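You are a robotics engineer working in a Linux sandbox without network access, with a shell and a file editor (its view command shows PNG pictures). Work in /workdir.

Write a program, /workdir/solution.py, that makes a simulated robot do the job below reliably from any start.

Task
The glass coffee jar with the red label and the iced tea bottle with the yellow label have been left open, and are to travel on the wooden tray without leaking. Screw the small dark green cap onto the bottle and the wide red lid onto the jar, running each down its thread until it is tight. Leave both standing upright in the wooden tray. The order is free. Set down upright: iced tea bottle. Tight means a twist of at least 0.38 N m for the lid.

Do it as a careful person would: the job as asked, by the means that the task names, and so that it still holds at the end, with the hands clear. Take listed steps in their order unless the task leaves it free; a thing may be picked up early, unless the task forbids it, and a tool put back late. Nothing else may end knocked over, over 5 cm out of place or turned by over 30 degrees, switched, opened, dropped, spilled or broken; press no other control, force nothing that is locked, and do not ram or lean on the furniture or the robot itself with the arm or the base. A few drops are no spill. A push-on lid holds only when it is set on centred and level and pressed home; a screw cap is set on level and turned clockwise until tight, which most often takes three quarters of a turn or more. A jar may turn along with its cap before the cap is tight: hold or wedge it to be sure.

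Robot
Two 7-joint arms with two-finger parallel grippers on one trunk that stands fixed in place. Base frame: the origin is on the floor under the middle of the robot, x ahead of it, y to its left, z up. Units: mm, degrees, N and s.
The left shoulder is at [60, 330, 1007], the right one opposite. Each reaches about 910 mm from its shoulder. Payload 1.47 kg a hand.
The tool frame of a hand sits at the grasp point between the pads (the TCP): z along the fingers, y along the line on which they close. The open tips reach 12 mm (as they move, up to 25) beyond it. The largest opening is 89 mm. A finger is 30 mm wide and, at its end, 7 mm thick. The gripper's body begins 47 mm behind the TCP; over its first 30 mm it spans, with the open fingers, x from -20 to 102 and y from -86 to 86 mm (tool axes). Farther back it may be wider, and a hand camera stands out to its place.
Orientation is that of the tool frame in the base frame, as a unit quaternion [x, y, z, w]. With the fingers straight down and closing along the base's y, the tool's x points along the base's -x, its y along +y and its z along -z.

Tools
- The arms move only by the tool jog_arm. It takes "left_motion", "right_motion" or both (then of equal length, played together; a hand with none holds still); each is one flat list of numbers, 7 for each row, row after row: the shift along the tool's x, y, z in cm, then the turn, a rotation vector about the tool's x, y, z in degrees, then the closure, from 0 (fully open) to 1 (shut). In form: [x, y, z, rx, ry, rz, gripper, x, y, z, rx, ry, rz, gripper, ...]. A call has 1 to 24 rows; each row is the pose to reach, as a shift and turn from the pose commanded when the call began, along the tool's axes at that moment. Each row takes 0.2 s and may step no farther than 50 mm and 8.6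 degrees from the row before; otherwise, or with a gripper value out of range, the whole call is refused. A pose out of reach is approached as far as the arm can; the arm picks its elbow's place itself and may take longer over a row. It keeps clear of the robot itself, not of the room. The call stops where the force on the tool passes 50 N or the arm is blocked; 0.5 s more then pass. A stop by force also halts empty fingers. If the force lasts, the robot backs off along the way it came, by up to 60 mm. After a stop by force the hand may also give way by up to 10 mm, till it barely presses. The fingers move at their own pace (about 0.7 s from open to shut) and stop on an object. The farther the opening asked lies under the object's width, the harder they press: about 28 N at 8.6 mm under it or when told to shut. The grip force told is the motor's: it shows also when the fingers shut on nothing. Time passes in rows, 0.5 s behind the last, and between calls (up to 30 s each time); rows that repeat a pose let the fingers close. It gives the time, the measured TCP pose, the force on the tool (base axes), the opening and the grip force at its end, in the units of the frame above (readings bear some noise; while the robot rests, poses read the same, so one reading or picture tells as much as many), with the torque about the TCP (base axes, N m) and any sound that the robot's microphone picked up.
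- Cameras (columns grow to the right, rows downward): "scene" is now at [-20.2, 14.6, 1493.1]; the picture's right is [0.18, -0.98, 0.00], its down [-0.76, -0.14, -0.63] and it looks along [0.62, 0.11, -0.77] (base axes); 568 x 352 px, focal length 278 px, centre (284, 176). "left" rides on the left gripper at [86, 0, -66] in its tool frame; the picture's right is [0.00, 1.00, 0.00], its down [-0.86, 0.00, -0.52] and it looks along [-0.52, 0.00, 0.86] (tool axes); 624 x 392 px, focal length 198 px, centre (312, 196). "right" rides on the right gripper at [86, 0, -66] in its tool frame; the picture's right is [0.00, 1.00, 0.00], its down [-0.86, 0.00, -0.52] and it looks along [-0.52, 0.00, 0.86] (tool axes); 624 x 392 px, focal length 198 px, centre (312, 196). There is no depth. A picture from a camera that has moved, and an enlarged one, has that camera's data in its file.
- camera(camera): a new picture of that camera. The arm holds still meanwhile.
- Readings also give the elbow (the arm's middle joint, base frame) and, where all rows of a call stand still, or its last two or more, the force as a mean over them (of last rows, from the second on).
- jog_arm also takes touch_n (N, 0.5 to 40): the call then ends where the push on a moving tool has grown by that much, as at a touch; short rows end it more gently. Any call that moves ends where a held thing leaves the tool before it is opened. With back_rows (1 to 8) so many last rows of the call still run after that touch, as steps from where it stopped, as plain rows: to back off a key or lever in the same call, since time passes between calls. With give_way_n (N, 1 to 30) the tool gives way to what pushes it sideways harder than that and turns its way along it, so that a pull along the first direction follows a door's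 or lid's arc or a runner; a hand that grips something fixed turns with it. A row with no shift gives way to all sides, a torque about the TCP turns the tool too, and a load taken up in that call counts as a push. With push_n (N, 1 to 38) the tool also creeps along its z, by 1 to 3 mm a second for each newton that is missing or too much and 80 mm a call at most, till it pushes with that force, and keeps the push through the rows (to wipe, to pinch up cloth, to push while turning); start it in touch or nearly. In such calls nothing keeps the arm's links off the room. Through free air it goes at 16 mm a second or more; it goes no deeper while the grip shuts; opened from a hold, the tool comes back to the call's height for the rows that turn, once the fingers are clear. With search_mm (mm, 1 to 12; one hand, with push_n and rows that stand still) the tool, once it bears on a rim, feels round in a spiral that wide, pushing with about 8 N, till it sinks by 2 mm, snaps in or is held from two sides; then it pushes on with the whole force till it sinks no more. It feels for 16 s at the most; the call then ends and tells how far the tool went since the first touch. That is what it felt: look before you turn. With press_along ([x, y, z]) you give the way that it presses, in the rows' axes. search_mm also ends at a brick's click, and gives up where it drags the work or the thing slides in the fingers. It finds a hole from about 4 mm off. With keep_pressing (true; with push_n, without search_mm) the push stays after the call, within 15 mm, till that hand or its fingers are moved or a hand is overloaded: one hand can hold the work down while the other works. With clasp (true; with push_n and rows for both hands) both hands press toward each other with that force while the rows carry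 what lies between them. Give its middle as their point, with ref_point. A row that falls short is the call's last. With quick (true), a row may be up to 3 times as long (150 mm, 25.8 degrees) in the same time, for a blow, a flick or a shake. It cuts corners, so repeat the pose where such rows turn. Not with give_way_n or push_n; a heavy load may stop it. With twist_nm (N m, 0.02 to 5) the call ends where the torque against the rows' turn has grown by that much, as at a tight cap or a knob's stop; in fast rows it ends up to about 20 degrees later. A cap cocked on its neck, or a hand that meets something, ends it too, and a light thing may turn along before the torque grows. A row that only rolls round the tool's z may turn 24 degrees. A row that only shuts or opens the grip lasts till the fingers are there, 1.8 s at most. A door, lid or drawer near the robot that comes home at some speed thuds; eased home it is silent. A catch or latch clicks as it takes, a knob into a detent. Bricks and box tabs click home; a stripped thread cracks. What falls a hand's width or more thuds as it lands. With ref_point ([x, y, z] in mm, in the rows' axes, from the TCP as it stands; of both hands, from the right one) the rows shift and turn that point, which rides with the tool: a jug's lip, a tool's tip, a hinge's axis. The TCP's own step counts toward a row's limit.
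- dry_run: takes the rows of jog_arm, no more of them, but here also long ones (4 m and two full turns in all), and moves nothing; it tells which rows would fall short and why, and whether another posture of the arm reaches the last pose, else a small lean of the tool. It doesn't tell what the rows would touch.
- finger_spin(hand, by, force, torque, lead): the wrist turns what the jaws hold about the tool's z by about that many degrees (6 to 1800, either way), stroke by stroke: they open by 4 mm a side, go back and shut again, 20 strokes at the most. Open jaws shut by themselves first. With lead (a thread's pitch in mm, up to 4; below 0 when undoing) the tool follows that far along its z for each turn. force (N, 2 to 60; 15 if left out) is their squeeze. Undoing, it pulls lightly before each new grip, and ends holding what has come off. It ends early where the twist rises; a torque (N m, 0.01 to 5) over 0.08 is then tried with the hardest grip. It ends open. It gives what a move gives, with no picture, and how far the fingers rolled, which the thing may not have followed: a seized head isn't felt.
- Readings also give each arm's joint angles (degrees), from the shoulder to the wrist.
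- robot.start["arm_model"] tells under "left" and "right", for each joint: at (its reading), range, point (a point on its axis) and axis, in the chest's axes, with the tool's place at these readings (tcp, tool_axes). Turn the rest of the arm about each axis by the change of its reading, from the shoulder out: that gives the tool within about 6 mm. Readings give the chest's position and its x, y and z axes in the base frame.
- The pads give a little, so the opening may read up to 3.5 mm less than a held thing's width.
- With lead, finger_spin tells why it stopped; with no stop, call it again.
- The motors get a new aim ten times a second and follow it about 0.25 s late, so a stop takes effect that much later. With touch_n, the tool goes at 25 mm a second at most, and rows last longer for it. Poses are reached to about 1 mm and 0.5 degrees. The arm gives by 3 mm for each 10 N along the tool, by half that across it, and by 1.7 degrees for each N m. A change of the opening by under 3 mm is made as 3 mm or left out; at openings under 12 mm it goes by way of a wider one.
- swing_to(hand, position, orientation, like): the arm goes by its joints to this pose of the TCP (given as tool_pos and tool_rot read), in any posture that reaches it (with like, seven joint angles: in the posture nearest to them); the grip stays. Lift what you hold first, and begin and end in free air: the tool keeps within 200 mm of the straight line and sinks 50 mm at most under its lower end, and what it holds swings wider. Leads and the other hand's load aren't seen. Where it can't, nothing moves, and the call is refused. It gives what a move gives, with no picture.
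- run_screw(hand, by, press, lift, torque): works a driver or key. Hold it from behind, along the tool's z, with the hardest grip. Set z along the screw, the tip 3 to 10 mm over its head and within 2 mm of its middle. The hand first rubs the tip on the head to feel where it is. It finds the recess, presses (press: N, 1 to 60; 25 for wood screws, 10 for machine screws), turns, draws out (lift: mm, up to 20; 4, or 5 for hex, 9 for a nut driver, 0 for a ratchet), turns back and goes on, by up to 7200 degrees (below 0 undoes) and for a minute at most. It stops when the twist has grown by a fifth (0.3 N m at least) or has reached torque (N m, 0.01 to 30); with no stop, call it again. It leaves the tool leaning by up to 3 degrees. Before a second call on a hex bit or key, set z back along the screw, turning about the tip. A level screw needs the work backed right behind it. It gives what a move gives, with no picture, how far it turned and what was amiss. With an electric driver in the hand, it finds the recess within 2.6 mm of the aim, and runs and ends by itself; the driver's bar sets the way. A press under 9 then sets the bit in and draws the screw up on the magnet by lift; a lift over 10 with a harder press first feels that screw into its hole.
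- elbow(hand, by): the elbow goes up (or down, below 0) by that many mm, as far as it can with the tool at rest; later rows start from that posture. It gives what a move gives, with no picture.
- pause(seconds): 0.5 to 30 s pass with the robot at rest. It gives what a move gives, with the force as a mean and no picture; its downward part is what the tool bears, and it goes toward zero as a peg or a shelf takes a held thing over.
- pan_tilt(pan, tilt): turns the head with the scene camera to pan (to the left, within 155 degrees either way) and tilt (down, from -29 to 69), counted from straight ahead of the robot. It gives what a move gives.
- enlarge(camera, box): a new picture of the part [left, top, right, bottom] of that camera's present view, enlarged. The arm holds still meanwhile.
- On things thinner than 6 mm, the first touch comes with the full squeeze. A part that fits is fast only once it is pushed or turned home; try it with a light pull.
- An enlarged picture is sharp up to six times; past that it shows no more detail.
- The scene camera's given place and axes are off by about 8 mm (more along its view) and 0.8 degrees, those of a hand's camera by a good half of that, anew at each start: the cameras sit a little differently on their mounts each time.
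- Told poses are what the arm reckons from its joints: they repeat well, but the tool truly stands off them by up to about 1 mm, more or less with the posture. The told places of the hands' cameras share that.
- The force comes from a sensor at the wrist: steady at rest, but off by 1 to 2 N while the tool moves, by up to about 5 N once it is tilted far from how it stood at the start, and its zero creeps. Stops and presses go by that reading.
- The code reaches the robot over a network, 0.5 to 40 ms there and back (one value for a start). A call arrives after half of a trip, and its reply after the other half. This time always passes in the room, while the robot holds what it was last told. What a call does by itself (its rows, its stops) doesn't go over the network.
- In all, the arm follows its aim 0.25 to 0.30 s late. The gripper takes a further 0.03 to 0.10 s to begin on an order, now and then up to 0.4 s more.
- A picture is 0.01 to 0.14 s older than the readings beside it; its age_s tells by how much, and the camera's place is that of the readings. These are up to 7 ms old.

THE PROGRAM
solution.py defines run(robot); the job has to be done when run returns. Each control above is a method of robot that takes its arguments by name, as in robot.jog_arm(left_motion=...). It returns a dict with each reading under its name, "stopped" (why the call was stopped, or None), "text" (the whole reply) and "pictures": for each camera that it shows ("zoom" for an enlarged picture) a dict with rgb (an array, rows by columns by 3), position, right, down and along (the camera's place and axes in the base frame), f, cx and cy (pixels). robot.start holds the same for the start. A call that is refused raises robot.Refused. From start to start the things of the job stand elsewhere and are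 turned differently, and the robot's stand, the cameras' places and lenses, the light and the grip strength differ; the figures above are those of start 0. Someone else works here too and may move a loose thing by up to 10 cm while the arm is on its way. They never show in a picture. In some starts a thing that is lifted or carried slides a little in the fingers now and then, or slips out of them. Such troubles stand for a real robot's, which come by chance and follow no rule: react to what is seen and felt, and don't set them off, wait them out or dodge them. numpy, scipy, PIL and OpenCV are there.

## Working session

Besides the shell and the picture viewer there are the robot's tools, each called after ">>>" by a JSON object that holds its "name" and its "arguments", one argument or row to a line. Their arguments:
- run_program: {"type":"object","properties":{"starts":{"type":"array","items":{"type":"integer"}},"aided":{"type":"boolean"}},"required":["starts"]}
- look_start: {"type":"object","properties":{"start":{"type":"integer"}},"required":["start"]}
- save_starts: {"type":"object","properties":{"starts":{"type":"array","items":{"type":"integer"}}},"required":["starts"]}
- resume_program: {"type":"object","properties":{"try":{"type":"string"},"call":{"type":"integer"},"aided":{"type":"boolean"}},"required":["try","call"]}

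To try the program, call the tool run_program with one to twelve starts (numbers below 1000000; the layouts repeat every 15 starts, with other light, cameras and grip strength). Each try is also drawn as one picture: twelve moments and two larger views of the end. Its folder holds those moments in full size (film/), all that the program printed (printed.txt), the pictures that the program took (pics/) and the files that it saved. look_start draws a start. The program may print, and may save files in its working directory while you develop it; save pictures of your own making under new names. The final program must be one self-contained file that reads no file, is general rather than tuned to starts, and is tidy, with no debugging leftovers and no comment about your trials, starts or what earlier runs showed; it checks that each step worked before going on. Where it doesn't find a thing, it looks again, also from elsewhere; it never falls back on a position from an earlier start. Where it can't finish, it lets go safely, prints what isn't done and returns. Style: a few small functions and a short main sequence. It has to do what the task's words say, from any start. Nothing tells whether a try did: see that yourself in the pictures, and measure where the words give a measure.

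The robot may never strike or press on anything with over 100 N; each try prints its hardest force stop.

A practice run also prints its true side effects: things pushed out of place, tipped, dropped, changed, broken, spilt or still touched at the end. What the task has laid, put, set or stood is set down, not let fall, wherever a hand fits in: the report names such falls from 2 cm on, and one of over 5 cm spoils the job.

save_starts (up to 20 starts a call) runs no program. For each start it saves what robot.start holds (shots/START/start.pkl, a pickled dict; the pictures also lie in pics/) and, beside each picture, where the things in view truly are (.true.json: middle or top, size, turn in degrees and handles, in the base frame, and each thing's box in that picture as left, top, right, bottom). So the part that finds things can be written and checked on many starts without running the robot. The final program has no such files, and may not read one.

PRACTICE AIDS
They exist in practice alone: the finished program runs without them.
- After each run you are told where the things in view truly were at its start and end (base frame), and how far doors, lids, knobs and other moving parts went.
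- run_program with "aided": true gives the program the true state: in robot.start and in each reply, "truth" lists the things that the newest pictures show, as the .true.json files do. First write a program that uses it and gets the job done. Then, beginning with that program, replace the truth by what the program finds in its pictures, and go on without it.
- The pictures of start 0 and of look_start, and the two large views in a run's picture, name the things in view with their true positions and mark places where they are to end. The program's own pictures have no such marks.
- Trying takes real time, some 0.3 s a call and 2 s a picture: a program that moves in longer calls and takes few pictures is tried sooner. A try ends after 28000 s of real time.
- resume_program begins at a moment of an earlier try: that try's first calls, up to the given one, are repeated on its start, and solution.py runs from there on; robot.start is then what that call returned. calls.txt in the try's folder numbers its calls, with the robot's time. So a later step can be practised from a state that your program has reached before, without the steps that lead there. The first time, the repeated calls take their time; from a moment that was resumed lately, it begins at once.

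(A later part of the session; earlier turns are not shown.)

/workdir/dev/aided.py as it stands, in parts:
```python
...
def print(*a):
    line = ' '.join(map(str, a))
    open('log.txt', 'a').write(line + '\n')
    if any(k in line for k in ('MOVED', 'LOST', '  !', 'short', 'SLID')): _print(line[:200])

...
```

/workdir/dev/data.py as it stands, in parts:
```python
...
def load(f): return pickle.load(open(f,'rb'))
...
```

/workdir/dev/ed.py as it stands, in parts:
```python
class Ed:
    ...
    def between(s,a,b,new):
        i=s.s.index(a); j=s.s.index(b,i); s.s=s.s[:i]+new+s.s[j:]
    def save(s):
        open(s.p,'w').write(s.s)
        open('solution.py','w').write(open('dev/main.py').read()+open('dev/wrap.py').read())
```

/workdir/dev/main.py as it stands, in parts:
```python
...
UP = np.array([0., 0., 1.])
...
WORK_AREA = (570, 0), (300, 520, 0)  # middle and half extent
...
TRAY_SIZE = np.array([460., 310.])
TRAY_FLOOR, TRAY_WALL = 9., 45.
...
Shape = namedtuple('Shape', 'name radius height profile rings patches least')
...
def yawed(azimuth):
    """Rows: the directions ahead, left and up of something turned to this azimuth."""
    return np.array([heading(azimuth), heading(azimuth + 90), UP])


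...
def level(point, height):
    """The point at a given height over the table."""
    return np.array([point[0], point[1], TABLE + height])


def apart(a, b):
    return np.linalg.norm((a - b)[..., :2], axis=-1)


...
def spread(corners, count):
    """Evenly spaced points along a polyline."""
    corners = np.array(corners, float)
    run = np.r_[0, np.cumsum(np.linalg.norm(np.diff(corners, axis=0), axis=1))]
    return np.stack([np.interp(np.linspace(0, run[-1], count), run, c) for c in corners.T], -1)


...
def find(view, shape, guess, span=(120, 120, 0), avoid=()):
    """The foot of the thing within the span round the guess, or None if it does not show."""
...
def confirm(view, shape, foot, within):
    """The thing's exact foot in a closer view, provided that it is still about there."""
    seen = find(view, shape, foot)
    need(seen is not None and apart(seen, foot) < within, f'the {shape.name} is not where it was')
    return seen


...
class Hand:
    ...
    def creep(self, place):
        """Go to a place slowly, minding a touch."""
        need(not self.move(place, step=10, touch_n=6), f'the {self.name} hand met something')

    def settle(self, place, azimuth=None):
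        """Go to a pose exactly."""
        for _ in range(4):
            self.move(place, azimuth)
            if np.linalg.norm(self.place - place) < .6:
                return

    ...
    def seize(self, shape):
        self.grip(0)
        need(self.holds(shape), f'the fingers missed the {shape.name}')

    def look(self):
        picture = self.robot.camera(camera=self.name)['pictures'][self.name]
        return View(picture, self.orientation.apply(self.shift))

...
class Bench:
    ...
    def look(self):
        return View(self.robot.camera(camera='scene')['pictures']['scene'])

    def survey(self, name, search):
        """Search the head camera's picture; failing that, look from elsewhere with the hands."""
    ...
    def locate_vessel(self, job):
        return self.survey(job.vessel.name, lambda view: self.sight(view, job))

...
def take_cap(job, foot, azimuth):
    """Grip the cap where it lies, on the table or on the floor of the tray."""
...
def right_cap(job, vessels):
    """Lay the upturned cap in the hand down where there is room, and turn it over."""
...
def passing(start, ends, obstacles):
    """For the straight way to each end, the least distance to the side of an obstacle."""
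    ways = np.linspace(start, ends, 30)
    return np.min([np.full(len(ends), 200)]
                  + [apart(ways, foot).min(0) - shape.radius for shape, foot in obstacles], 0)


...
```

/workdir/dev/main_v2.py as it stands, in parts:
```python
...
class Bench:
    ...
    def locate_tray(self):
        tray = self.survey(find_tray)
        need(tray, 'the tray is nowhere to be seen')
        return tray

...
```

```bash
cd /workdir && cat dev/wrap.py dev/x_place.py dev/ed.py; ls; ls tries 2>/dev/null | tail
```

```text
# ======================= DEV ONLY =======================
import pickle as _pk, sys as _sys
_N = [0]; _T = {}
np.set_printoptions(precision=1, suppress=True, linewidth=200)
def _log(*a): open('log.txt', 'a').write(' '.join(map(str, a)) + '\n')
class _Robot:
    def __init__(s, r): s.r = r; s.start = r.start; s.Refused = r.Refused; s.n = 0
    def __getattr__(s, name):
        def call(**k):
            s.n += 1
            try: r = getattr(s.r, name)(**k)
            except s.r.Refused as e: _log('!! refused', name, e); raise
            if name == 'camera':
                _N[0] += 1
                tag = _sys._getframe(2).f_code.co_name
                _pk.dump(dict(pic=r['pictures'][k['camera']], cam=k['camera'], reply={a: b for a, b in r.items() if a != 'pictures'}), open(f'd{_N[0]:03d}_{tag}.pkl', 'wb'))
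                _log(f'#{s.n} picture d{_N[0]:03d}', k['camera'], tag)
            else:
                extra = [l[:150] for l in r['text'].split('\n') if l.split(':')[0] not in r and 'allow' not in l]
                h = 'left' if 'left_motion' in k or k.get('hand') == 'left' else 'right'
                o = {a: b for a, b in k.items() if not a.endswith('motion') and a not in ('position', 'orientation', 'like')}
                _log(f'#{s.n} t={r["time"]}', name[:3], h[0], len(k.get(h + '_motion', [])) // 7, o or '', np.array(r[h + '_tool_pos']), 'F', np.array(r[h + '_contact_force']), 'T', r[h + '_wrist_torque'][2], 'gap', r[h + '_finger_gap'], r[h + '_finger_force'], extra or '', 'q', [round(v) for v in r[h + '_joint angles']], 'STOP' if r['stopped'] else '')
            return r
        return call
_find = find
def find(view, shape, guess, span=(120, 120, 0), avoid=()):
    foot = _find(view, shape._replace(least=-1), guess, span, avoid)
    q = 0 if foot is None else float(likeness(view, shape, foot[None], 1)[0])
    _log('   FIND', shape.name, foot, 'q=%.2f' % q, '' if q > shape.least else 'REJECTED', '' if foot is None or span[0] > 200 else f'shift {foot - guess}')
    return foot if q > shape.least else None
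_find_tray = find_tray
def find_tray(view):
    tray = _find_tray(view); _log('   TRAY', tray and (tray.middle, tray.yaw)); return tray
def _traced(fn):
    def g(*a, **k):
        _log('>>', fn.__name__)
        try: return fn(*a, **k)
        except Exception as e: _log('!!', fn.__name__, repr(e)); raise
    g.__name__ = fn.__name__
    return g
for _n in 'right_cap turn_over pick_cap hold_vessel bring_cap seat_cap run_down tighten carry put_back take_vessel bring_over clear_up'.split(): globals()[_n] = _traced(globals()[_n])
_run = run
def run(robot): _run(_Robot(robot))

# DEV: rearrange things first, then run the program proper with a wrong first sighting of each thing
_PLACES = {549: ((640, -330), (640, 190)), 520: ((620, -180), (660, 200)), 407: ((700, -200), (640, 80)), 431: ((520, 70), (480, -20)), 463: ((380, 30), (600, 20)), 557: ((340, -520), (560, 520))}
def run(robot):
    robot = _Robot(robot)
    bench = Bench(robot); bench.prepare()
    b = find(bench.look(), BOTTLE, level(WORK_AREA[0], 0), WORK_AREA[1])
    key = min(_KEYS, key=lambda k: apart(b, np.array(_KEYS[k])))
    for job, p in zip(bench.jobs, _PLACES[key]):
        retry(2, pick_cap, bench, job)
        job.origin = level(p, job.grasp_depth), job.top.bearing(level(p, 0)), 90
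        put_back(job); clear_up(job)
    rng, done = np.random.default_rng(key), set()
    survey = Bench.survey
    def fooled(self, name, search):
        found = survey(self, name, search)
        tag = name, [j.capped for j in self.jobs if j.vessel.name == name] == [True]
        if tag in done or name in ('green cap', 'red lid'): return found
        done.add(tag); d = 95 * heading(rng.uniform(0, 360)); _log('!! fooled', name, d)
        return found._replace(middle=found.middle + d) if name == 'tray' else found + d
    Bench.survey = fooled
    for job in bench.jobs * 2: finish(bench, job)
    print([(j.capped, j.tight, j.stowed) for j in bench.jobs])
_KEYS = {549: (549, -119, 0), 520: (520, -113, 0), 407: (407, -137, 0), 431: (431, -19, 0), 463: (463, -23, 0), 557: (557, -110, 0)}
class Ed:
    def __init__(s,p='dev/main.py'): s.p=p; s.s=open(p).read()
    def __call__(s,a,b):
        assert s.s.count(a)==1,(s.s.count(a),a)
        s.s=s.s.replace(a,b)
    def between(s,a,b,new):
        i=s.s.index(a); j=s.s.index(b,i); s.s=s.s[:i]+new+s.s[j:]
    def save(s):
        open(s.p,'w').write(s.s)
        open('solution.py','w').write(open('dev/main.py').read()+open('dev/wrap.py').read())
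dev
ls_truth.py
m_left.png
m_right.png
m_scene.png
pics
runs
shots
solution.py
start0
v.png
v2.png
```

```bash
cd /workdir && ls runs | tail -8; ls runs/023* | head -30; d=$(ls -d runs/023*122* | head -1); echo $d; grep -n -E '>>|!!|FIND (green|red)' $d/log.txt | cut -c1-170 | sed -n 1,120p
```

```text
022_start137
022_start138
023_start122
023_start123
023_start124
023_start125
023_start135
023_start136
runs/023_start122:
calls.txt
d001_calibrate.pkl
d002_calibrate.pkl
d003_run.pkl
d004_survey.pkl
d005_obstacles.pkl
d006_approach_cap.pkl
d007_approach_cap.pkl
d008_survey.pkl
d009_obstacles.pkl
d010_approach_cap.pkl
d011_approach_cap.pkl
d012_survey.pkl
d013_obstacles.pkl
d014_approach_cap.pkl
d015_approach_cap.pkl
d016_survey.pkl
d017_obstacles.pkl
d018_approach_cap.pkl
d019_approach_cap.pkl
d020_approach_cap.pkl
d021_approach_cap.pkl
d022_survey.pkl
d023_obstacles.pkl
d024_approach_cap.pkl
d025_approach_cap.pkl
d026_survey.pkl
d027_obstacles.pkl
d028_approach_cap.pkl
runs/023_start122
16:>> pick_cap
18:   FIND green cap [ 427.9 -223.9  900. ] q=0.58  
25:   FIND green cap [ 440.2 -222.   900. ] q=0.55  shift [12.3  2.   0. ]
29:   FIND green cap [ 440.5 -221.3  900. ] q=0.54  shift [0.3 0.7 0. ]
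41:>> put_back
49:>> clear_up
54:>> pick_cap
56:   FIND red lid [402.5 228.6 900. ] q=0.61  
63:   FIND red lid [408.9 220.1 900. ] q=0.50  shift [ 6.4 -8.6  0. ]
67:   FIND red lid [408.2 219.7 900. ] q=0.53  shift [-0.7 -0.3  0. ]
74:>> put_back
82:>> clear_up
87:>> pick_cap
89:   FIND green cap [ 721.1 -198.6  900. ] q=0.43  
96:   FIND green cap [ 715.6 -188.9  900. ] q=0.46  shift [-5.5  9.6  0. ]
100:   FIND green cap [ 702.6 -193.5  900. ] q=0.36  shift [-13.   -4.5   0. ]
101:!! pick_cap Trouble('the green cap is not where it was')
102:>> clear_up
107:>> pick_cap
109:   FIND green cap [ 720.4 -199.3  900. ] q=0.42  
116:   FIND green cap [ 716.3 -189.   900. ] q=0.44  shift [-4.2 10.3  0. ]
120:   FIND green cap [ 707.5 -191.2  900. ] q=0.31  shift [-8.7 -2.2  0. ]
131:>> right_cap
134:>> put_back
142:   FIND green cap [ 423.2 -358.7  900. ] q=0.43  shift [-6.8  1.3  0. ]
146:   FIND green cap [ 415.5 -367.3  900. ] q=0.31  shift [-7.7 -8.6  0. ]
147:!! right_cap Trouble('the green cap is not where it was')
148:!! pick_cap Trouble('the green cap is not where it was')
149:>> clear_up
154:>> pick_cap
156:   FIND green cap [ 424.4 -370.6  900. ] q=0.47  
163:   FIND green cap [ 422.3 -354.7  900. ] q=0.47  shift [-2.1 15.9  0. ]
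167:   FIND green cap [ 409.6 -356.   900. ] q=0.25  shift [-12.7  -1.3   0. ]
168:!! pick_cap Trouble('the green cap is not where it was')
169:>> clear_up
174:>> pick_cap
176:   FIND green cap [ 424.4 -370.6  900. ] q=0.47  
183:   FIND green cap [ 422.5 -354.8  900. ] q=0.46  shift [-1.9 15.7  0. ]
187:   FIND green cap [ 410.3 -353.5  900. ] q=0.26  shift [-12.2   1.3   0. ]
188:!! pick_cap Trouble('the green cap is not where it was')
189:>> clear_up
194:>> pick_cap
196:   FIND green cap [ 424.4 -370.6  900. ] q=0.48  
203:   FIND green cap [ 422.7 -354.7  900. ] q=0.48  shift [-1.7 15.8  0. ]
207:   FIND green cap [ 409.8 -353.6  900. ] q=0.26  shift [-12.9   1.1   0. ]
208:!! pick_cap Trouble('the green cap is not where it was')
209:>> clear_up
214:>> pick_cap
216:   FIND green cap [ 424.4 -370.6  900. ] q=0.48  
223:   FIND green cap [ 422.8 -354.5  900. ] q=0.47  shift [-1.6 16.   0. ]
227:   FIND green cap [ 409.8 -354.   900. ] q=0.24  shift [-12.9   0.5   0. ]
228:!! pick_cap Trouble('the green cap is not where it was')
229:>> clear_up
234:>> pick_cap
236:   FIND green cap [ 424.4 -370.6  900. ] q=0.47  
243:   FIND green cap [ 422.4 -354.9  900. ] q=0.47  shift [-1.9 15.6  0. ]
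247:   FIND green cap [ 410.4 -352.3  900. ] q=0.28  shift [-12.1   2.6   0. ]
248:!! pick_cap Trouble('the green cap is not where it was')
249:>> clear_up
254:>> pick_cap
256:   FIND green cap [ 424.4 -370.6  900. ] q=0.48  
263:   FIND green cap [ 422.5 -354.8  900. ] q=0.47  shift [-1.9 15.8  0. ]
267:   FIND green cap [ 410.6 -356.1  900. ] q=0.25  shift [-11.9  -1.4   0. ]
268:!! pick_cap Trouble('the green cap is not where it was')
269:>> clear_up
274:>> pick_cap
276:   FIND green cap [ 424.4 -370.6  900. ] q=0.48  
283:   FIND green cap [ 422.5 -354.8  900. ] q=0.48  shift [-1.9 15.7  0. ]
287:   FIND green cap [ 411.2 -354.8  900. ] q=0.23  shift [-11.3   0.    0. ]
288:!! pick_cap Trouble('the green cap is not where it was')
289:>> clear_up
294:>> pick_cap
296:   FIND green cap [ 424.4 -370.6  900. ] q=0.47  
303:   FIND green cap [ 422.5 -354.8  900. ] q=0.47  shift [-1.9 15.7  0. ]
307:   FIND green cap [ 408.6 -357.1  900. ] q=0.19 REJECTED shift [-13.9  -2.3   0. ]
308:!! pick_cap Trouble('the green cap is not where it was')
309:>> clear_up
314:>> pick_cap
316:   FIND green cap [ 424.4 -370.6  900. ] q=0.48  
323:   FIND green cap [ 422.3 -355.1  900. ] q=0.47  shift [-2.1 15.5  0. ]
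327:   FIND green cap [ 408.4 -358.   900. ] q=0.12 REJECTED shift [-13.9  -2.9   0. ]
328:!! pick_cap Trouble('the green cap is not where it was')
329:>> clear_up
334:>> pick_cap
336:   FIND green cap [ 424.4 -370.6  900. ] q=0.48  
343:   FIND green cap [ 422.6 -354.7  900. ] q=0.46  shift [-1.7 15.9  0. ]
347:   FIND green cap [ 409.7 -354.1  900. ] q=0.25  shift [-13.    0.6   0. ]
348:!! pick_cap Trouble('the green cap is not where it was')
349:>> clear_up
354:>> pick_cap
356:   FIND green cap [ 424.4 -370.6  900. ] q=0.47  
363:   FIND green cap [ 422.5 -354.4  900. ] q=0.47  shift [-1.8 16.2  0. ]
367:   FIND green cap [ 410.1 -353.5  900. ] q=0.23  shift [-12.4   0.8   0. ]
368:!! pick_cap Trouble('the green cap is not where it was')
369:>> clear_up
374:>> pick_cap
376:   FIND green cap [ 424.4 -371.3  900. ] q=0.47  
383:   FIND green cap [ 422.2 -354.7  900. ] q=0.47  shift [-2.2 16.6  0. ]
387:   FIND green cap [ 410.1 -353.   900. ] q=0.24  shift [-12.1   1.7   0. ]
388:!! pick_cap Trouble('the green cap is not where it was')
389:>> clear_up
394:>> pick_cap
396:   FIND green cap [ 424.4 -371.3  900. ] q=0.47  
403:   FIND green cap [ 422.6 -354.7  900. ] q=0.47  shift [-1.8 16.6  0. ]
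407:   FIND green cap [ 409.9 -356.5  900. ] q=0.26  shift [-12.7  -1.8   0. ]
408:!! pick_cap Trouble('the green cap is not where it was')
409:>> clear_up
414:>> pick_cap
416:   FIND green cap [ 424.4 -370.6  900. ] q=0.47  
423:   FIND green cap [ 422.6 -354.8  900. ] q=0.48  shift [-1.8 15.7  0. ]
427:   FIND green cap [ 410.7 -354.5  900. ] q=0.25  shift [-11.8   0.3   0. ]
428:!! pick_cap Trouble('the green cap is not where it was')
429:>> clear_up
434:>> pick_cap
436:   FIND red lid [493.5 -54.7 900. ] q=0.50  
443:   FIND red lid [488.6 -50.9 900. ] q=0.34  shift [-4.9  3.9  0. ]
447:   FIND red lid [477.1 -40.5 900. ] q=0.23 REJECTED shift [-11.5  10.4   0. ]
448:!! pick_cap Trouble('the red lid is not where it was')
449:>> clear_up
454:>> pick_cap
```

```bash
cd /workdir && cat dev/slips.py | head -40; for s in 102 101 121; do echo == $s; grep -n -A16 '>> take_vessel' runs/022_start$s/log.txt | grep -v FIND | cut -c1-175 | grep -B7 -A3 -E 'left the tool|!!' | head -40; done
```

```text
import sys,glob,re,os
for r in sorted(sum((glob.glob(f'/workdir/runs/{p}*') for p in sys.argv[1:]),[])):
    if not os.path.exists(r+'/log.txt'): continue
    L=open(r+'/log.txt').read().split('\n'); out=[]; sec=None; prev=None; t0=None; slip=False
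    for i,l in enumerate(L):
        if l.startswith('>>'): sec=l.split()[1]
        m=re.match(r'#(\d+) t=([\d.]+) jog (.) (\d+) .*?\[ *([-\d.]+) +([-\d.]+) +([-\d.]+) *\] F .* gap ([\d.]+) ([\d.]+)',l)
        if m:
            cur=m
            if 'left the tool' in L[i+1]:
                row=re.search(r'row (\d+)',L[i+1]); slip=True
                out.append(f'OUT {sec} {m[3]} t={m[2]} row {row and row[1]}/{m[4]} z={float(m[7])-900:.0f}')
        if 'FIND' in l and 'bring_cap' in L[i-1] and 'shift' in l:
            s=[float(v) for v in re.search(r'shift \[(.*)\]',l)[1].split()]
            if max(map(abs,s))>2.5: out.append(f'slid {l.split()[1]} {s}'); slip=True
            else: out.append('ok-'+l.split()[1][0])
    if slip: print(os.path.basename(r),'; '.join(out))
== 102
296-#237 t=365.6 jog l 6  [ 448.2  191.2 1167.7] F [-2.  -1.5  0.2] T 0.23 gap 88.9 0.0  q [16, -44, 2, 141, 5, 38, -4] 
297-#238 picture d036 left take_vessel
299-#239 t=366.8 jog l 2  [ 471.6  209.3 1108.3] F [-2.  -1.3  0. ] T 0.19 gap 88.9 0.0  q [14, -40, 3, 149, 4, 26, -3] 
300-#240 picture d037 left take_vessel
302-#241 t=370.4 jog l 8 {'touch_n': 6} [ 520.4  194.4 1057.4] F [-1.8 -1.6  0.2] T 0.21 gap 88.9 0.1  q [14, -26, 3, 148, 4, 13, -3] 
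303-#242 t=372.1 jog l 1  [ 520.2  194.  1057.7] F [-2.1 -1.9  0.2] T 0.18 gap 65.6 27.5  q [14, -26, 3, 148, 4, 13, -3] 
304-#243 t=373.8 jog l 5  [ 520.8  193.7 1146.7] F [-1.7 -1.7  0.1] T 0.22 gap 19.1 3.0  q [13, -29, 3, 135, 4, 29, -3] STOP
305-!! take_vessel Trouble('left arm: stopped in row 5 (left hand): the held thing left the tool; the commanded pose is now the measured one')
306-!! carry Trouble('left arm: stopped in row 5 (left hand): the held thing left the tool; the commanded pose is now the measured one')
307->> clear_up
308-#244 t=375.3 jog l 1  [ 520.7  193.9 1147. ] F [-2.  -1.4  0.2] T 0.2 gap 88.9 0.1  q [13, -29, 3, 135, 4, 29, -3] 
309-#245 t=377.1 jog l 2  [ 520.6  192.8 1188.9] F [-1.9 -1.3  0.3] T 0.19 gap 88.9 0.0  q [13, -29, 3, 128, 3, 36, -2] 
== 101
567-#436 t=642.0 jog l 8  [ 343.6   76.8 1167.5] F [-0.7  0.   0. ] T 0.02 gap 88.3 0.1  q [24, -52, 12, 144, 20, 44, -16] 
568-#437 picture d064 left take_vessel
570-#438 t=643.1 jog l 2  [ 345.5   70.4 1108.9] F [-0.5  0.3  0.4] T -0.01 gap 88.3 0.1  q [26, -52, 14, 153, 23, 34, -17] 
571-#439 picture d065 left take_vessel
573-#440 t=646.8 jog l 8 {'touch_n': 6} [ 380.9   35.  1057.5] F [-0.4  0.   0. ] T 0.01 gap 88.3 0.2  q [28, -37, 16, 154, 26, 18, -19] 
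574-#441 t=648.5 jog l 1  [ 381.1   35.5 1057.8] F [0.1 1.  0.2] T 0.01 gap 64.8 27.8  q [28, -37, 16, 154, 26, 18, -19] 
575-#442 t=649.9 jog l 5  [ 380.6   35.5 1145.3] F [-0.3  0.4  0.2] T -0.03 gap 0.0 19.3  q [24, -41, 16, 142, 21, 34, -15] STOP
576-!! take_vessel Trouble('left arm: stopped in row 5 (left hand): the held thing left the tool; the commanded pose is now the measured one')
577-!! carry Trouble('left arm: stopped in row 5 (left hand): the held thing left the tool; the commanded pose is now the measured one')
578->> clear_up
579-#443 t=651.2 jog l 1  [ 381.1   35.6 1145.1] F [-0.1  0.2 -0.1] T -0.04 gap 88.8 0.1  q [24, -41, 16, 142, 21, 34, -15] 
580-#444 t=652.2 jog l 2  [ 380.9   35.5 1189.9] F [-0.2  0.2 -0.1] T -0.03 gap 88.8 0.0  q [23, -40, 15, 134, 19, 41, -14] 
== 121
303-#244 t=365.2 jog l 8  [ 457.4  107.2 1166.8] F [0.  0.8 0. ] T -0.08 gap 88.8 0.0  q [16, -35, 11, 135, 13, 35, -10] 
304-#245 picture d036 left take_vessel
306-#246 t=366.3 jog l 2  [ 453.2  106.6 1108.1] F [-0.1  0.3 -0.1] T -0.03 gap 88.8 0.1  q [18, -35, 11, 145, 15, 25, -11] 
307-#247 picture d037 left take_vessel
309-#248 t=369.9 jog l 8 {'touch_n': 6} [ 496.8   81.  1058.7] F [ 0.   0.6 -0.3] T -0.06 gap 88.8 0.0  q [18, -21, 12, 143, 15, 13, -11] 
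310-#249 t=371.6 jog l 1  [ 497.    81.1 1058.2] F [-0.1  0.5 -0.1] T 0.0 gap 65.3 28.2  q [18, -21, 13, 143, 15, 13, -11] 
311-#250 t=373.0 jog l 5  [ 496.7   80.8 1142.6] F [-0.1  0.4 -0.4] T -0.04 gap 0.0 19.6  q [16, -25, 13, 132, 12, 28, -9] STOP
312-!! take_vessel Trouble('left arm: stopped in row 5 (left hand): the held thing left the tool; the commanded pose is now the measured one')
313-!! carry Trouble('left arm: stopped in row 5 (left hand): the held thing left the tool; the commanded pose is now the measured one')
314->> clear_up
315-#251 t=374.4 jog l 1  [ 496.9   80.8 1142.6] F [-0.1  0.5 -0.2] T -0.05 gap 88.8 0.0  q [16, -25, 13, 132, 12, 28, -9] 
316-#252 t=375.3 jog l 2  [ 497.1   81.5 1189.5] F [ 0.   0.2 -0.6] T -0.03 gap 88.4 0.0  q [15, -26, 12, 125, 11, 36, -8] 
```

```bash
cd /workdir && python3 - <<'E'
import json,glob,numpy as np
for s in range(15):
    fs=glob.glob(f'shots/{s}/**/*scene*.true.json',recursive=True)
    if not fs: continue
    t=json.load(open(fs[0]))
    if s==0: print(json.dumps(t)[:900])
    L=t if isinstance(t,list) else t.get('things',t)
    print(s,[(x['name'][:12],[round(v) for v in (x.get('middle') or x.get('top'))[:2]],x.get('turn')) for x in L if 'table' not in x['name']])
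E
```

```text
{"time_s": 0.0, "things": [{"name": "iced tea bottle", "centre": [549.0, -119.0, 1001.0], "size": [66.0, 66.0, 203.0], "yaw": 117.0, "tilt": 0, "foot_top_z": [900.0, 1103.0], "box": [359, 102, 397, 173]}, {"name": "coffee jar", "centre": [544.0, 20.0, 981.0], "size": [80.0, 80.0, 163.0], "yaw": 59.0, "tilt": 0, "foot_top_z": [900.0, 1063.0], "box": [308, 109, 340, 170]}, {"name": "tray", "top": [780.0, -50.0, 909.0], "size": [428.0, 278.0], "yaw": -90.0}, {"name": "lid", "centre": [460.0, 170.0, 913.0], "size": [66.0, 65.0, 26.0], "yaw": -90.0, "tilt": 0, "foot_top_z": [900.0, 926.0], "box": [252, 162, 276, 185]}, {"name": "lid", "centre": [490.0, -270.0, 907.0], "size": [41.0, 41.0, 15.0], "yaw": -90.0, "tilt": 0, "foot_top_z": [900.0, 915.0], "box": [420, 180, 438, 195]}]}Traceback (most recent call last):
  File "<stdin>", line 8, in <module>
TypeError: 'NoneType' object is not subscriptable
```

```bash
cd /workdir && python3 dev/slips.py 015 016 017 018 022 023 | cut -c1-420; python3 - <<'E'
import json,glob,numpy as np
for s in range(15):
    fs=glob.glob(f'shots/{s}/**/*scene*.true.json',recursive=True)
    if not fs: continue
    t=json.load(open(fs[0]))
    print(s,[(x['name'][:6],[round(v) for v in (x.get('centre') or x.get('top'))[:2]])+((x['yaw'],) if x['name']=='tray' else ()) for x in t['things']])
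E
```

```text
015_start101 OUT pick_cap r t=560.2 row 1/5 z=351
015_start102 OUT bring_over l t=357.8 row 3/3 z=241; OUT set_down l t=363.7 row 3/4 z=350
017_start114 ok-g; OUT pick_cap l t=216.0 row 7/7 z=300; slid red [0.3, 0.6, 6.4]
018_start121 ok-g; ok-r; slid red [-0.3, 0.8, -11.5]
018_start126 slid green [0.1, 0.8, -6.3]; ok-r
018_start127 ok-g; OUT pick_cap l t=231.2 row 7/13 z=285; ok-r; ok-r; ok-r; OUT put_back l t=665.2 row 23/23 z=217; OUT bring_cap l t=726.0 row 5/9 z=284; ok-r; OUT put_back l t=928.3 row 11/22 z=112; ok-r; OUT put_back l t=1065.1 row 8/23 z=258; ok-r; ok-r; ok-r; ok-r; ok-r; ok-r; ok-r; ok-r
018_start129 slid green [-0.1, -0.3, -6.1]; OUT pick_cap l t=233.9 row 5/7 z=288; ok-r; ok-r; OUT pick_cap l t=556.1 row 5/7 z=290; ok-r; OUT bring_cap l t=753.0 row 9/11 z=277; OUT bring_cap l t=866.3 row 10/11 z=275; ok-r; OUT bring_cap l t=1134.9 row 4/11 z=291; OUT pick_cap l t=1213.6 row 3/3 z=299; ok-r; OUT put_back l t=1328.6 row 6/6 z=349; ok-r
018_start131 slid green [0.1, -0.7, -6.0]; ok-r
022_start101 slid green [-0.3, 0.3, -7.2]; OUT pick_cap l t=229.3 row 5/6 z=271; OUT pick_cap l t=336.4 row 3/3 z=270; OUT put_back l t=366.2 row 13/13 z=50; OUT put_back l t=396.9 row 8/12 z=48; ok-r; OUT take_vessel l t=649.9 row 5/5 z=245
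022_start102 slid green [0.2, -0.2, -5.8]; ok-r; OUT take_vessel l t=373.8 row 5/5 z=247
022_start114 ok-g; OUT pick_cap l t=223.9 row 6/7 z=271; OUT bring_cap l t=358.7 row 7/11 z=270; ok-r
022_start121 slid green [-1.1, -0.8, -6.8]; ok-r; OUT take_vessel l t=373.0 row 5/5 z=243
022_start127 OUT pick_cap r t=48.2 row 8/8 z=269; OUT turn_over r t=114.6 row 7/14 z=54; OUT bring_cap r t=172.2 row 6/8 z=270; OUT turn_over r t=257.4 row 12/14 z=61; ok-g; ok-r
022_start129 OUT pick_cap r t=47.4 row 4/4 z=271; ok-g; slid red [1.0, 0.2, 4.5]
022_start137 OUT pick_cap r t=47.1 row 10/10 z=269; ok-g; OUT bring_cap l t=380.4 row 5/9 z=271; OUT turn_over l t=452.2 row 11/14 z=62; ok-r
023_start125 ok-g; slid red [0.6, 0.0, 11.2]
0 [('iced t', [549, -119]), ('coffee', [544, 20]), ('tray', [780, -50], -90.0), ('lid', [460, 170]), ('lid', [490, -270])]
1 [('iced t', [520, -113]), ('coffee', [502, 78]), ('tray', [827, -73], 6.0), ('lid', [440, -220])]
2 [('iced t', [407, -137]), ('coffee', [393, 90]), ('tray', [754, -10], 112.0), ('lid', [408, 220]), ('lid', [440, -220])]
3 [('iced t', [431, -19]), ('coffee', [572, 181]), ('tray', [787, 50], -90.0), ('lid', [390, -170])]
4 [('iced t', [463, -23]), ('coffee', [549, 164]), ('tray', [806, 38], -93.0), ('lid', [490, -220]), ('lid', [452, 220])]
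5 [('iced t', [557, -110]), ('coffee', [529, 20]), ('tray', [817, -90], -91.0), ('lid', [543, 170]), ('lid', [440, -270]), ('sponge', [650, 310])]
6 [('iced t', [528, -80]), ('coffee', [541, 41]), ('tray', [798, 0], -90.0), ('lid', [440, -220])]
7 [('iced t', [433, -85]), ('coffee', [431, 145]), ('tray', [793, -4], 180.0), ('lid', [440, 266]), ('lid', [440, -220])]
8 [('iced t', [528, -81]), ('coffee', [440, 151]), ('tray', [760, 41], -90.0), ('lid', [440, -220]), ('lid', [440, 261])]
9 [('iced t', [370, -149]), ('coffee', [443, -20]), ('tray', [760, -92], -90.0), ('lid', [440, 128]), ('lid', [440, -270]), ('sponge', [650, 310])]
10 [('iced t', [479, -190]), ('coffee', [463, 72]), ('tray', [806, -114], 18.0), ('lid', [452, 170]), ('lid', [390, -270]), ('sponge', [600, 310])]
11 [('iced t', [414, -124]), ('coffee', [384, 34]), ('tray', [736, -43], -83.0), ('lid', [390, -270]), ('lid', [454, 170])]
12 [('iced t', [408, -42]), ('coffee', [525, 193]), ('tray', [743, 92], -92.0), ('lid', [397, 270]), ('lid', [440, -170])]
13 [('iced t', [459, -60]), ('coffee', [571, 132]), ('tray', [823, 50], -90.0), ('lid', [440, -170]), ('lid', [503, 270])]
14 [('iced t', [372, -60]), ('coffee', [420, 77]), ('tray', [734, 25], 3.0), ('lid', [440, -220]), ('lid', [382, 220])]
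```

```bash
cd /workdir && cp dev/main.py dev/main_v4.py && python3 - <<'E'
import sys; sys.path.insert(0,'dev')
from ed import Ed
e=Ed()
e("""Tray = namedtuple('Tray', 'middle yaw')
""","""WALL = Shape('tray wall', 5., TRAY_WALL, [], [], [], 0)
Tray = namedtuple('Tray', 'middle yaw')
""")
# geometry: passing, room, stands_in, walls together
e.between("def room(discs","# ---------------------------------------------------------------- seeing",'''def passing(start, ends, obstacles):
    """For the straight way to each end, the least distance to the side of an obstacle."""
    ways = np.linspace(start, ends, 30)
    return np.min([np.full(len(ends), 200)]
                  + [apart(ways, foot).min(0) - shape.radius for shape, foot in obstacles], 0)


def room(discs, place, azimuth, obstacles):
    """The least gap between obstacles and a hand made of mirrored (ahead, aside, radius) discs."""
    discs = np.r_[discs, np.multiply(discs, (1, -1, 1))]
    middles = place + discs[:, :2] @ yawed(azimuth)[:2]
    return (passing(middles, middles, obstacles) - discs[:, 2]).min()


def stands_in(tray, place, margin):
    return (abs(yawed(tray.yaw) @ (place - tray.middle))[:2] < TRAY_SIZE / 2 - margin).all()


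def walls(tray):
    """The tray's walls as a row of obstacles."""
    corners = [(1, 1), (1, -1), (-1, -1), (-1, 1), (1, 1)] * (TRAY_SIZE / 2 - WALL.radius)
    return [(WALL, tray.middle + point) for point in spread(corners, 100) @ yawed(tray.yaw)[:2]]


''')
i=e.s.rindex("def passing(start"); j=e.s.index("def tray_spot"); e.s=e.s[:i]+e.s[j:]
i=e.s.rindex("def stands_in"); j=e.s.index("def carrying"); e.s=e.s[:i]+e.s[j:]
e('''    def locate_cap(self, cap):
        middle, span = WORK_AREA
        return self.survey(cap.name, lambda view: find(view, cap, level(middle, 0), span))
''','''    def locate_tray(self):
        return self.survey('tray', find_tray)

    def locate_cap(self, cap, tray):
        """The foot of a loose cap, on the table or on the floor of the tray."""
        middle, span = WORK_AREA
        foot = self.survey(cap.name, lambda view: find(view, cap, level(middle, 0), span))
        return level(foot, TRAY_FLOOR) if stands_in(tray, foot, 5) else foot
''')
e("bench.locate_vessel(job), bench.survey('tray', find_tray)","bench.locate_vessel(job), bench.locate_tray()")
e('''    hand.creep(level(foot, 70))
    view = hand.look()
    foot = confirm(view, job.cap, foot, 10)
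''','''    hand.creep(foot + 70 * UP)
    view = hand.look()
    foot = confirm(view, job.cap, foot, 20)
''')
e.between("def take_cap(","def right_cap",'''def take_cap(job, foot, azimuth):
    hand, grasp = job.top, foot + job.grasp_depth * UP
    hand.settle(foot + 60 * UP)
    hand.creep(grasp)
    hand.settle(grasp)
    job.origin = grasp, azimuth, 90
    hand.seize(job.cap)


''')
e("def right_cap(job, vessels):","def right_cap(job, obstacles):")
e("np.minimum(passing(spots, spots, vessels), 190)","np.minimum(passing(spots, spots, obstacles), 190)")
e("clear = passing(hand.place, spot[None], vessels)[0] > 60","clear = passing(hand.place, spot[None], obstacles)[0] > 60")
e('''    foot, vessels = bench.locate_cap(cap), bench.obstacles()
''','''    tray = bench.locate_tray()
    foot, obstacles = bench.locate_cap(cap, tray), bench.obstacles() + walls(tray)
''')
e("min(room(discs, foot, a, vessels), 45)","min(room(discs, foot, a, obstacles), 45)")
e("        right_cap(job, vessels)","        right_cap(job, obstacles)")
e.save()
E
python3 - <<'E'
import sys; sys.path.insert(0,'/workdir/dev')
import importlib.util, numpy as np, json, glob, time
def load(p):
    s=importlib.util.spec_from_file_location('m'+p[-5:-3],p); m=importlib.util.module_from_spec(s); sys.modules[s.name]=m; s.loader.exec_module(m); return m
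A=load('/workdir/dev/main_v4.py'); B=load('/workdir/dev/main.py')
for s in range(15):
    t=json.load(open(glob.glob(f'/workdir/shots/{s}/**/*scene*.true.json',recursive=True)[0]))['things']
    g=lambda n:[x for x in t if x['name'].startswith(n)]
    ves=[(B.BOTTLE,B.level(g('iced')[0]['centre'],0)),(B.JAR,B.level(g('coffee')[0]['centre'],0))]
    tray=B.Tray(np.array(g('tray')[0]['top']),g('tray')[0]['yaw']); out=[]
    for l in g('lid'):
        foot=B.level(l['centre'],0); big=l['size'][0]>50; op=89 if big else 65
        sh=np.array([60,330 if big else -330,1007]); st=np.degrees(np.arctan2(*(foot-sh)[1::-1]))
        discs=(0,20,36),(0,op/2+30,12),(60,0,10),(95,0,18)
        t0=time.time()
        r=[max(st+np.arange(-150,151,10),key=lambda a:min(M.room(discs,foot,a,o),45)-.03*abs(a-st))-st for M,o in ((A,ves),(B,ves),(B,ves+B.walls(tray)))]
        out.append(('red' if big else 'grn',[round(v) for v in r]))
    print(s,out,round(time.time()-t0,2))
E
cat dev/main.py dev/wrap.py dev/x_place.py > solution.py
```

```text
0 [('red', [0, 0, 0]), ('grn', [0, 0, -40])] 0.05
1 [('grn', [-10, -10, -10])] 0.05
2 [('red', [70, 70, 70]), ('grn', [-80, -80, -80])] 0.05
3 [('grn', [0, 0, 0])] 0.05
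4 [('grn', [0, 0, -10]), ('red', [150, 150, 150])] 0.05
5 [('red', [-20, -20, 50]), ('grn', [0, 0, 0])] 0.05
6 [('grn', [0, 0, 0])] 0.05
7 [('red', [90, 90, 90]), ('grn', [30, 30, -50])] 0.05
8 [('grn', [0, 0, 0]), ('red', [100, 100, 100])] 0.05
9 [('red', [-10, -10, -10]), ('grn', [-10, -10, -10])] 0.05
10 [('red', [120, 120, 120]), ('grn', [-130, -130, -130])] 0.05
11 [('grn', [0, 0, 0]), ('red', [30, 30, -40])] 0.05
12 [('red', [30, 30, 30]), ('grn', [30, 30, 30])] 0.05
13 [('grn', [-120, -120, -120]), ('red', [0, 0, 0])] 0.05
14 [('grn', [0, 0, -10]), ('red', [-10, -10, 70])] 0.05
```

>>> {"name": "run_program", "arguments": {
  "starts": [122,125,135]
}}

```text
start 122: the program ran to its end; ended at 659 s after 423 calls; force stops 0; side effects: none; picture: runs/024_start122/film.png
truly, at the start (base frame, mm): iced tea bottle middle [407.0, -137.0, 1001.0], turned -142.0 degrees; coffee jar middle [393.0, 90.0, 981.0], turned 41.0 degrees; tray top [754.0, -10.0, 909.0], turned 112.0 degrees; lid middle [440.0, -220.0, 907.0], turned -90.0 degrees; lid middle [408.0, 220.0, 913.0], turned -90.0 degrees
truly, at the end (base frame, mm): iced tea bottle middle [741.0, -150.0, 1010.0], turned -158.0 degrees; coffee jar middle [648.0, 84.0, 990.0], turned 52.0 degrees; tray top [751.0, -14.0, 909.0], turned 112.0 degrees; sponge middle [650.0, 360.0, 916.0]; spray bottle trigger middle [800.0, 395.0, 1125.0], turned to -0.0 degrees (shut 0.0, open 20.0); lid middle [648.0, 84.0, 1063.0], turned 34.0 degrees; lid middle [741.0, -150.0, 1108.0], turned 141.0 degrees
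truly, parts that move: spray bottle trigger turns from 0 (shut) to 20 (open) degrees: -0 at the start, -0 to -0 on the way, -0 at the end
iced tea bottle: the green cap lay upside down
the iced tea bottle is not where it was; trying again
iced tea bottle: the green cap is not where it was
the coffee jar is not where it was; trying again
coffee jar: the red lid is not where it was
[(True, True, np.True_), (True, True, np.True_)]

start 125: the program ran to its end; ended at 559 s after 384 calls; force stops 0; side effects: none; picture: runs/024_start125/film.png
truly, at the start (base frame, mm): iced tea bottle middle [557.0, -110.0, 1001.0], turned -147.0 degrees; coffee jar middle [529.0, 20.0, 981.0], turned -174.0 degrees; tray top [817.0, -90.0, 909.0], turned -91.0 degrees; lid middle [543.0, 170.0, 913.0], turned -90.0 degrees; lid middle [440.0, -270.0, 907.0], turned -90.0 degrees
truly, at the end (base frame, mm): iced tea bottle middle [756.0, -218.0, 1010.0], turned -163.0 degrees; coffee jar middle [750.0, 46.0, 990.0], turned -162.0 degrees; tray top [817.0, -90.0, 909.0], turned -91.0 degrees; lid middle [756.0, -218.0, 1108.0], turned 17.0 degrees; sponge middle [650.0, 310.0, 916.0]
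truly, parts that move: spray bottle trigger turns from 0 (shut) to 20 (open) degrees: -0 at the start, -0 to -0 on the way, -0 at the end
the iced tea bottle is not where it was; trying again
iced tea bottle: the green cap is not where it was
the coffee jar is not where it was; trying again
coffee jar: the red lid is not where it was
[(True, True, np.True_), (True, True, np.True_)]

start 135: the program ran to its end; ended at 676 s after 477 calls; force stops 0; side effects: none; picture: runs/024_start135/film.png
truly, at the start (base frame, mm): iced tea bottle middle [549.0, -119.0, 1001.0], turned 117.0 degrees; coffee jar middle [544.0, 20.0, 981.0], turned 59.0 degrees; tray top [780.0, -50.0, 909.0], turned -90.0 degrees; lid middle [460.0, 170.0, 913.0], turned -90.0 degrees; lid middle [490.0, -270.0, 907.0], turned -90.0 degrees
truly, at the end (base frame, mm): iced tea bottle middle [721.0, -180.0, 1010.0], turned 105.0 degrees; coffee jar middle [722.0, 85.0, 990.0], turned 70.0 degrees; tray top [780.0, -50.0, 909.0], turned -90.0 degrees; lid middle [721.0, -180.0, 1108.0], turned 60.0 degrees
truly, parts that move: spray bottle trigger turns from 0 (shut) to 20 (open) degrees: -0 at the start, -0 to -0 on the way, -0 at the end
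the iced tea bottle is not where it was; trying again
iced tea bottle: the green cap is not where it was
coffee jar: left arm: stopped in row 9 (left hand): the held thing left the tool; the commanded pose is now the measured one
coffee jar: left arm: stopped in row 1 (left hand): the held thing left the tool; the commanded pose is now the measured one
coffee jar: the red lid lay upside down
the coffee jar is not where it was; trying again
coffee jar: the red lid is not where it was
[(True, True, np.True_), (True, True, np.True_)]
```

```bash
cd /workdir && grep -n -E 'TRAY|>>|STOP|FIND (green|red)' runs/024_start122/log.txt | cut -c1-150 | sed -n 1,70p
```

```text
16:>> pick_cap
18:   TRAY (array([750., -20., 909.]), 111)
20:   FIND green cap [ 427.9 -224.   900. ] q=0.60  
27:   FIND green cap [ 439.9 -221.5  900. ] q=0.56  shift [12.   2.5  0. ]
31:   FIND green cap [ 440.1 -220.6  900. ] q=0.55  shift [0.2 0.9 0. ]
38:>> put_back
43:#34 t=66.0 jog r 22 {'touch_n': 3} [ 683.  -203.6  971.7] F [-0.3  0.1  0.1] T 0.0 gap 40.3 27.7  q [0, 35, 18, 69, -10, 78, 5] STOP
44:#35 t=67.1 jog r 20 {'touch_n': 3} [ 681.9 -203.7  971.6] F [-0.2 -0.1  0.4] T 0.0 gap 40.3 27.8  q [0, 35, 18, 69, -10, 77, 5] STOP
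46:>> clear_up
51:>> pick_cap
53:   TRAY (array([750., -20., 909.]), 111)
55:   FIND red lid [402.5 227.9 900. ] q=0.61  
62:   FIND red lid [408.6 219.8 900. ] q=0.51  shift [ 6.1 -8.1  0. ]
66:   FIND red lid [408.3 219.3 900. ] q=0.53  shift [-0.4 -0.6  0. ]
73:>> put_back
78:#60 t=120.1 jog l 22 {'touch_n': 3} [635.8  81.8 932.2] F [-0.3  0.   0.6] T 0.0 gap 65.3 27.8  q [10, 34, 18, 77, -11, 71, 6] STOP
79:#61 t=121.2 jog l 7 {'touch_n': 3} [635.7  82.  932.2] F [-0.1  0.1  0.5] T -0.01 gap 65.3 28.1  q [10, 34, 18, 77, -11, 71, 6] STOP
81:>> clear_up
86:>> pick_cap
88:   TRAY (array([750., -20., 909.]), 111)
91:   FIND green cap [ 722.5 -197.9  900. ] q=0.44  
98:   FIND green cap [ 717.1 -189.6  900. ] q=0.46  shift [-5.4  8.3  0. ]
102:   FIND green cap [ 709.8 -193.6  900. ] q=0.31  shift [-7.2 -4.   0. ]
110:>> right_cap
113:>> put_back
118:#89 t=178.0 jog r 20 {'touch_n': 3} [ 430.4 -359.8  924.8] F [-0.1  0.1  0.1] T 0.0 gap 40.3 27.0  q [9, -16, -13, 141, -4, 55, -51] STOP
119:#90 t=179.0 jog r 3 {'touch_n': 3} [ 430.6 -359.7  924.8] F [-0.2  0.3  0.2] T 0.0 gap 40.3 26.5  q [9, -16, -13, 141, -4, 55, -51] STOP
124:   FIND green cap [ 434.8 -354.5  900. ] q=0.54  shift [4.8 5.5 0. ]
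128:   FIND green cap [ 434.  -355.6  900. ] q=0.53  shift [-0.8 -1.1  0. ]
129:>> turn_over
136:#104 t=206.0 jog r 8 {'touch_n': 3} [ 446.2 -341.   932.9] F [ 0.   1.  -2.4] T 0.02 gap 40.3 27.8  q [12, 4, -2, 118, -19, 82, -34] STOP
137:#105 t=207.0 jog r 2 {'touch_n': 3} [ 446.6 -341.   932.7] F [ 0.   0.8 -2.6] T 0.03 gap 40.3 27.3  q [12, 4, -2, 118, -19, 82, -33] STOP
144:#112 t=221.9 jog r 13 {'touch_n': 3} [ 438.5 -350.6  931. ] F [ 0.2  0.7 -2.7] T 0.02 gap 40.3 28.3  q [7, 2, 2, 121, -19, 81, -34] STOP
145:#113 t=222.9 jog r 2 {'touch_n': 3} [ 438.5 -350.5  930.9] F [ 0.1  0.8 -2.6] T 0.03 gap 40.3 28.3  q [7, 2, 2, 120, -19, 81, -34] STOP
149:>> clear_up
154:>> pick_cap
156:   TRAY (array([745., -20., 909.]), 111)
158:   FIND green cap [ 419.4 -362.8  900. ] q=0.66  
165:   FIND green cap [ 434.7 -356.4  900. ] q=0.51  shift [15.2  6.5  0. ]
169:   FIND green cap [ 433.8 -356.1  900. ] q=0.55  shift [-0.9  0.3  0. ]
177:>> hold_vessel
189:>> hold_vessel
216:>> bring_cap
219:   FIND green cap [ 406.1 -137.5 1142.5] q=0.43  shift [-0.4 -0.1 -0.1]
223:>> seat_cap
224:#168 t=305.3 jog r 8 {'touch_n': 3} [ 406.9 -137.9 1121.3] F [0.  0.2 0.4] T 0.01 gap 39.9 27.6  q [12, -16, 14, 107, 4, 88, 5] STOP
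225:#169 t=306.3 jog r 2 {'touch_n': 3} [ 407.  -138.2 1121.4] F [-0.1 -0.4  0.4] T 0.03 gap 40.3 27.7  q [12, -16, 14, 107, 3, 88, 5] STOP
226:>> run_down
248:#191 t=346.1 jog r 20 {'push_n': 5, 'twist_nm': 0.15} [ 406.8 -137.9 1118.4] F [-0.1 -0.1  0.7] T -0.16 gap 40.3 28.0  q [11, -16, 15, 108, 4, 88,
249:>> tighten
276:>> clear_up
277:#218 t=378.0 jog r 13 {'touch_n': 4} [ 406.4 -137.8 1118.5] F [ 0.3  0.1 -0.2] T 0.23 gap 39.9 28.0  q [10, -16, 16, 108, 4, 88, 26] STOP
289:   FIND green cap [ 393.3 -140.1 1096. ] q=0.49  
292:   TRAY (array([745., -20., 909.]), 111)
293:>> carry
295:   FIND green cap [ 393.8 -139.5 1096. ] q=0.48  
297:>> take_vessel
301:   FIND green cap [ 407.3 -138.1 1091.5] q=0.35  shift [-80.4  12.7   0. ]
304:>> clear_up
309:   FIND green cap [ 393.3 -139.5 1096. ] q=0.50  
311:   TRAY (array([745., -20., 909.]), 111)
312:>> carry
314:   FIND green cap [ 393.8 -140.1 1096. ] q=0.48  
316:>> take_vessel
320:   FIND green cap [ 405.5 -138.6 1091.5] q=0.55  shift [12.2  0.9  0. ]
323:   FIND green cap [ 405.3 -138.3 1091.5] q=0.54  shift [-0.2  0.2  0. ]
327:>> bring_over
330:   TRAY (array([750., -10., 909.]), 111)
333:   TRAY (array([750., -10., 909.]), 111)
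335:#254 t=422.8 jog r 13 {'touch_n': 3} [ 736.7 -153.5 1112.1] F [-1.1 -0.2 -0.6] T 0.02 gap 39.9 27.4  q [8, 14, 7, 96, -2, 25, 1] STOP
```

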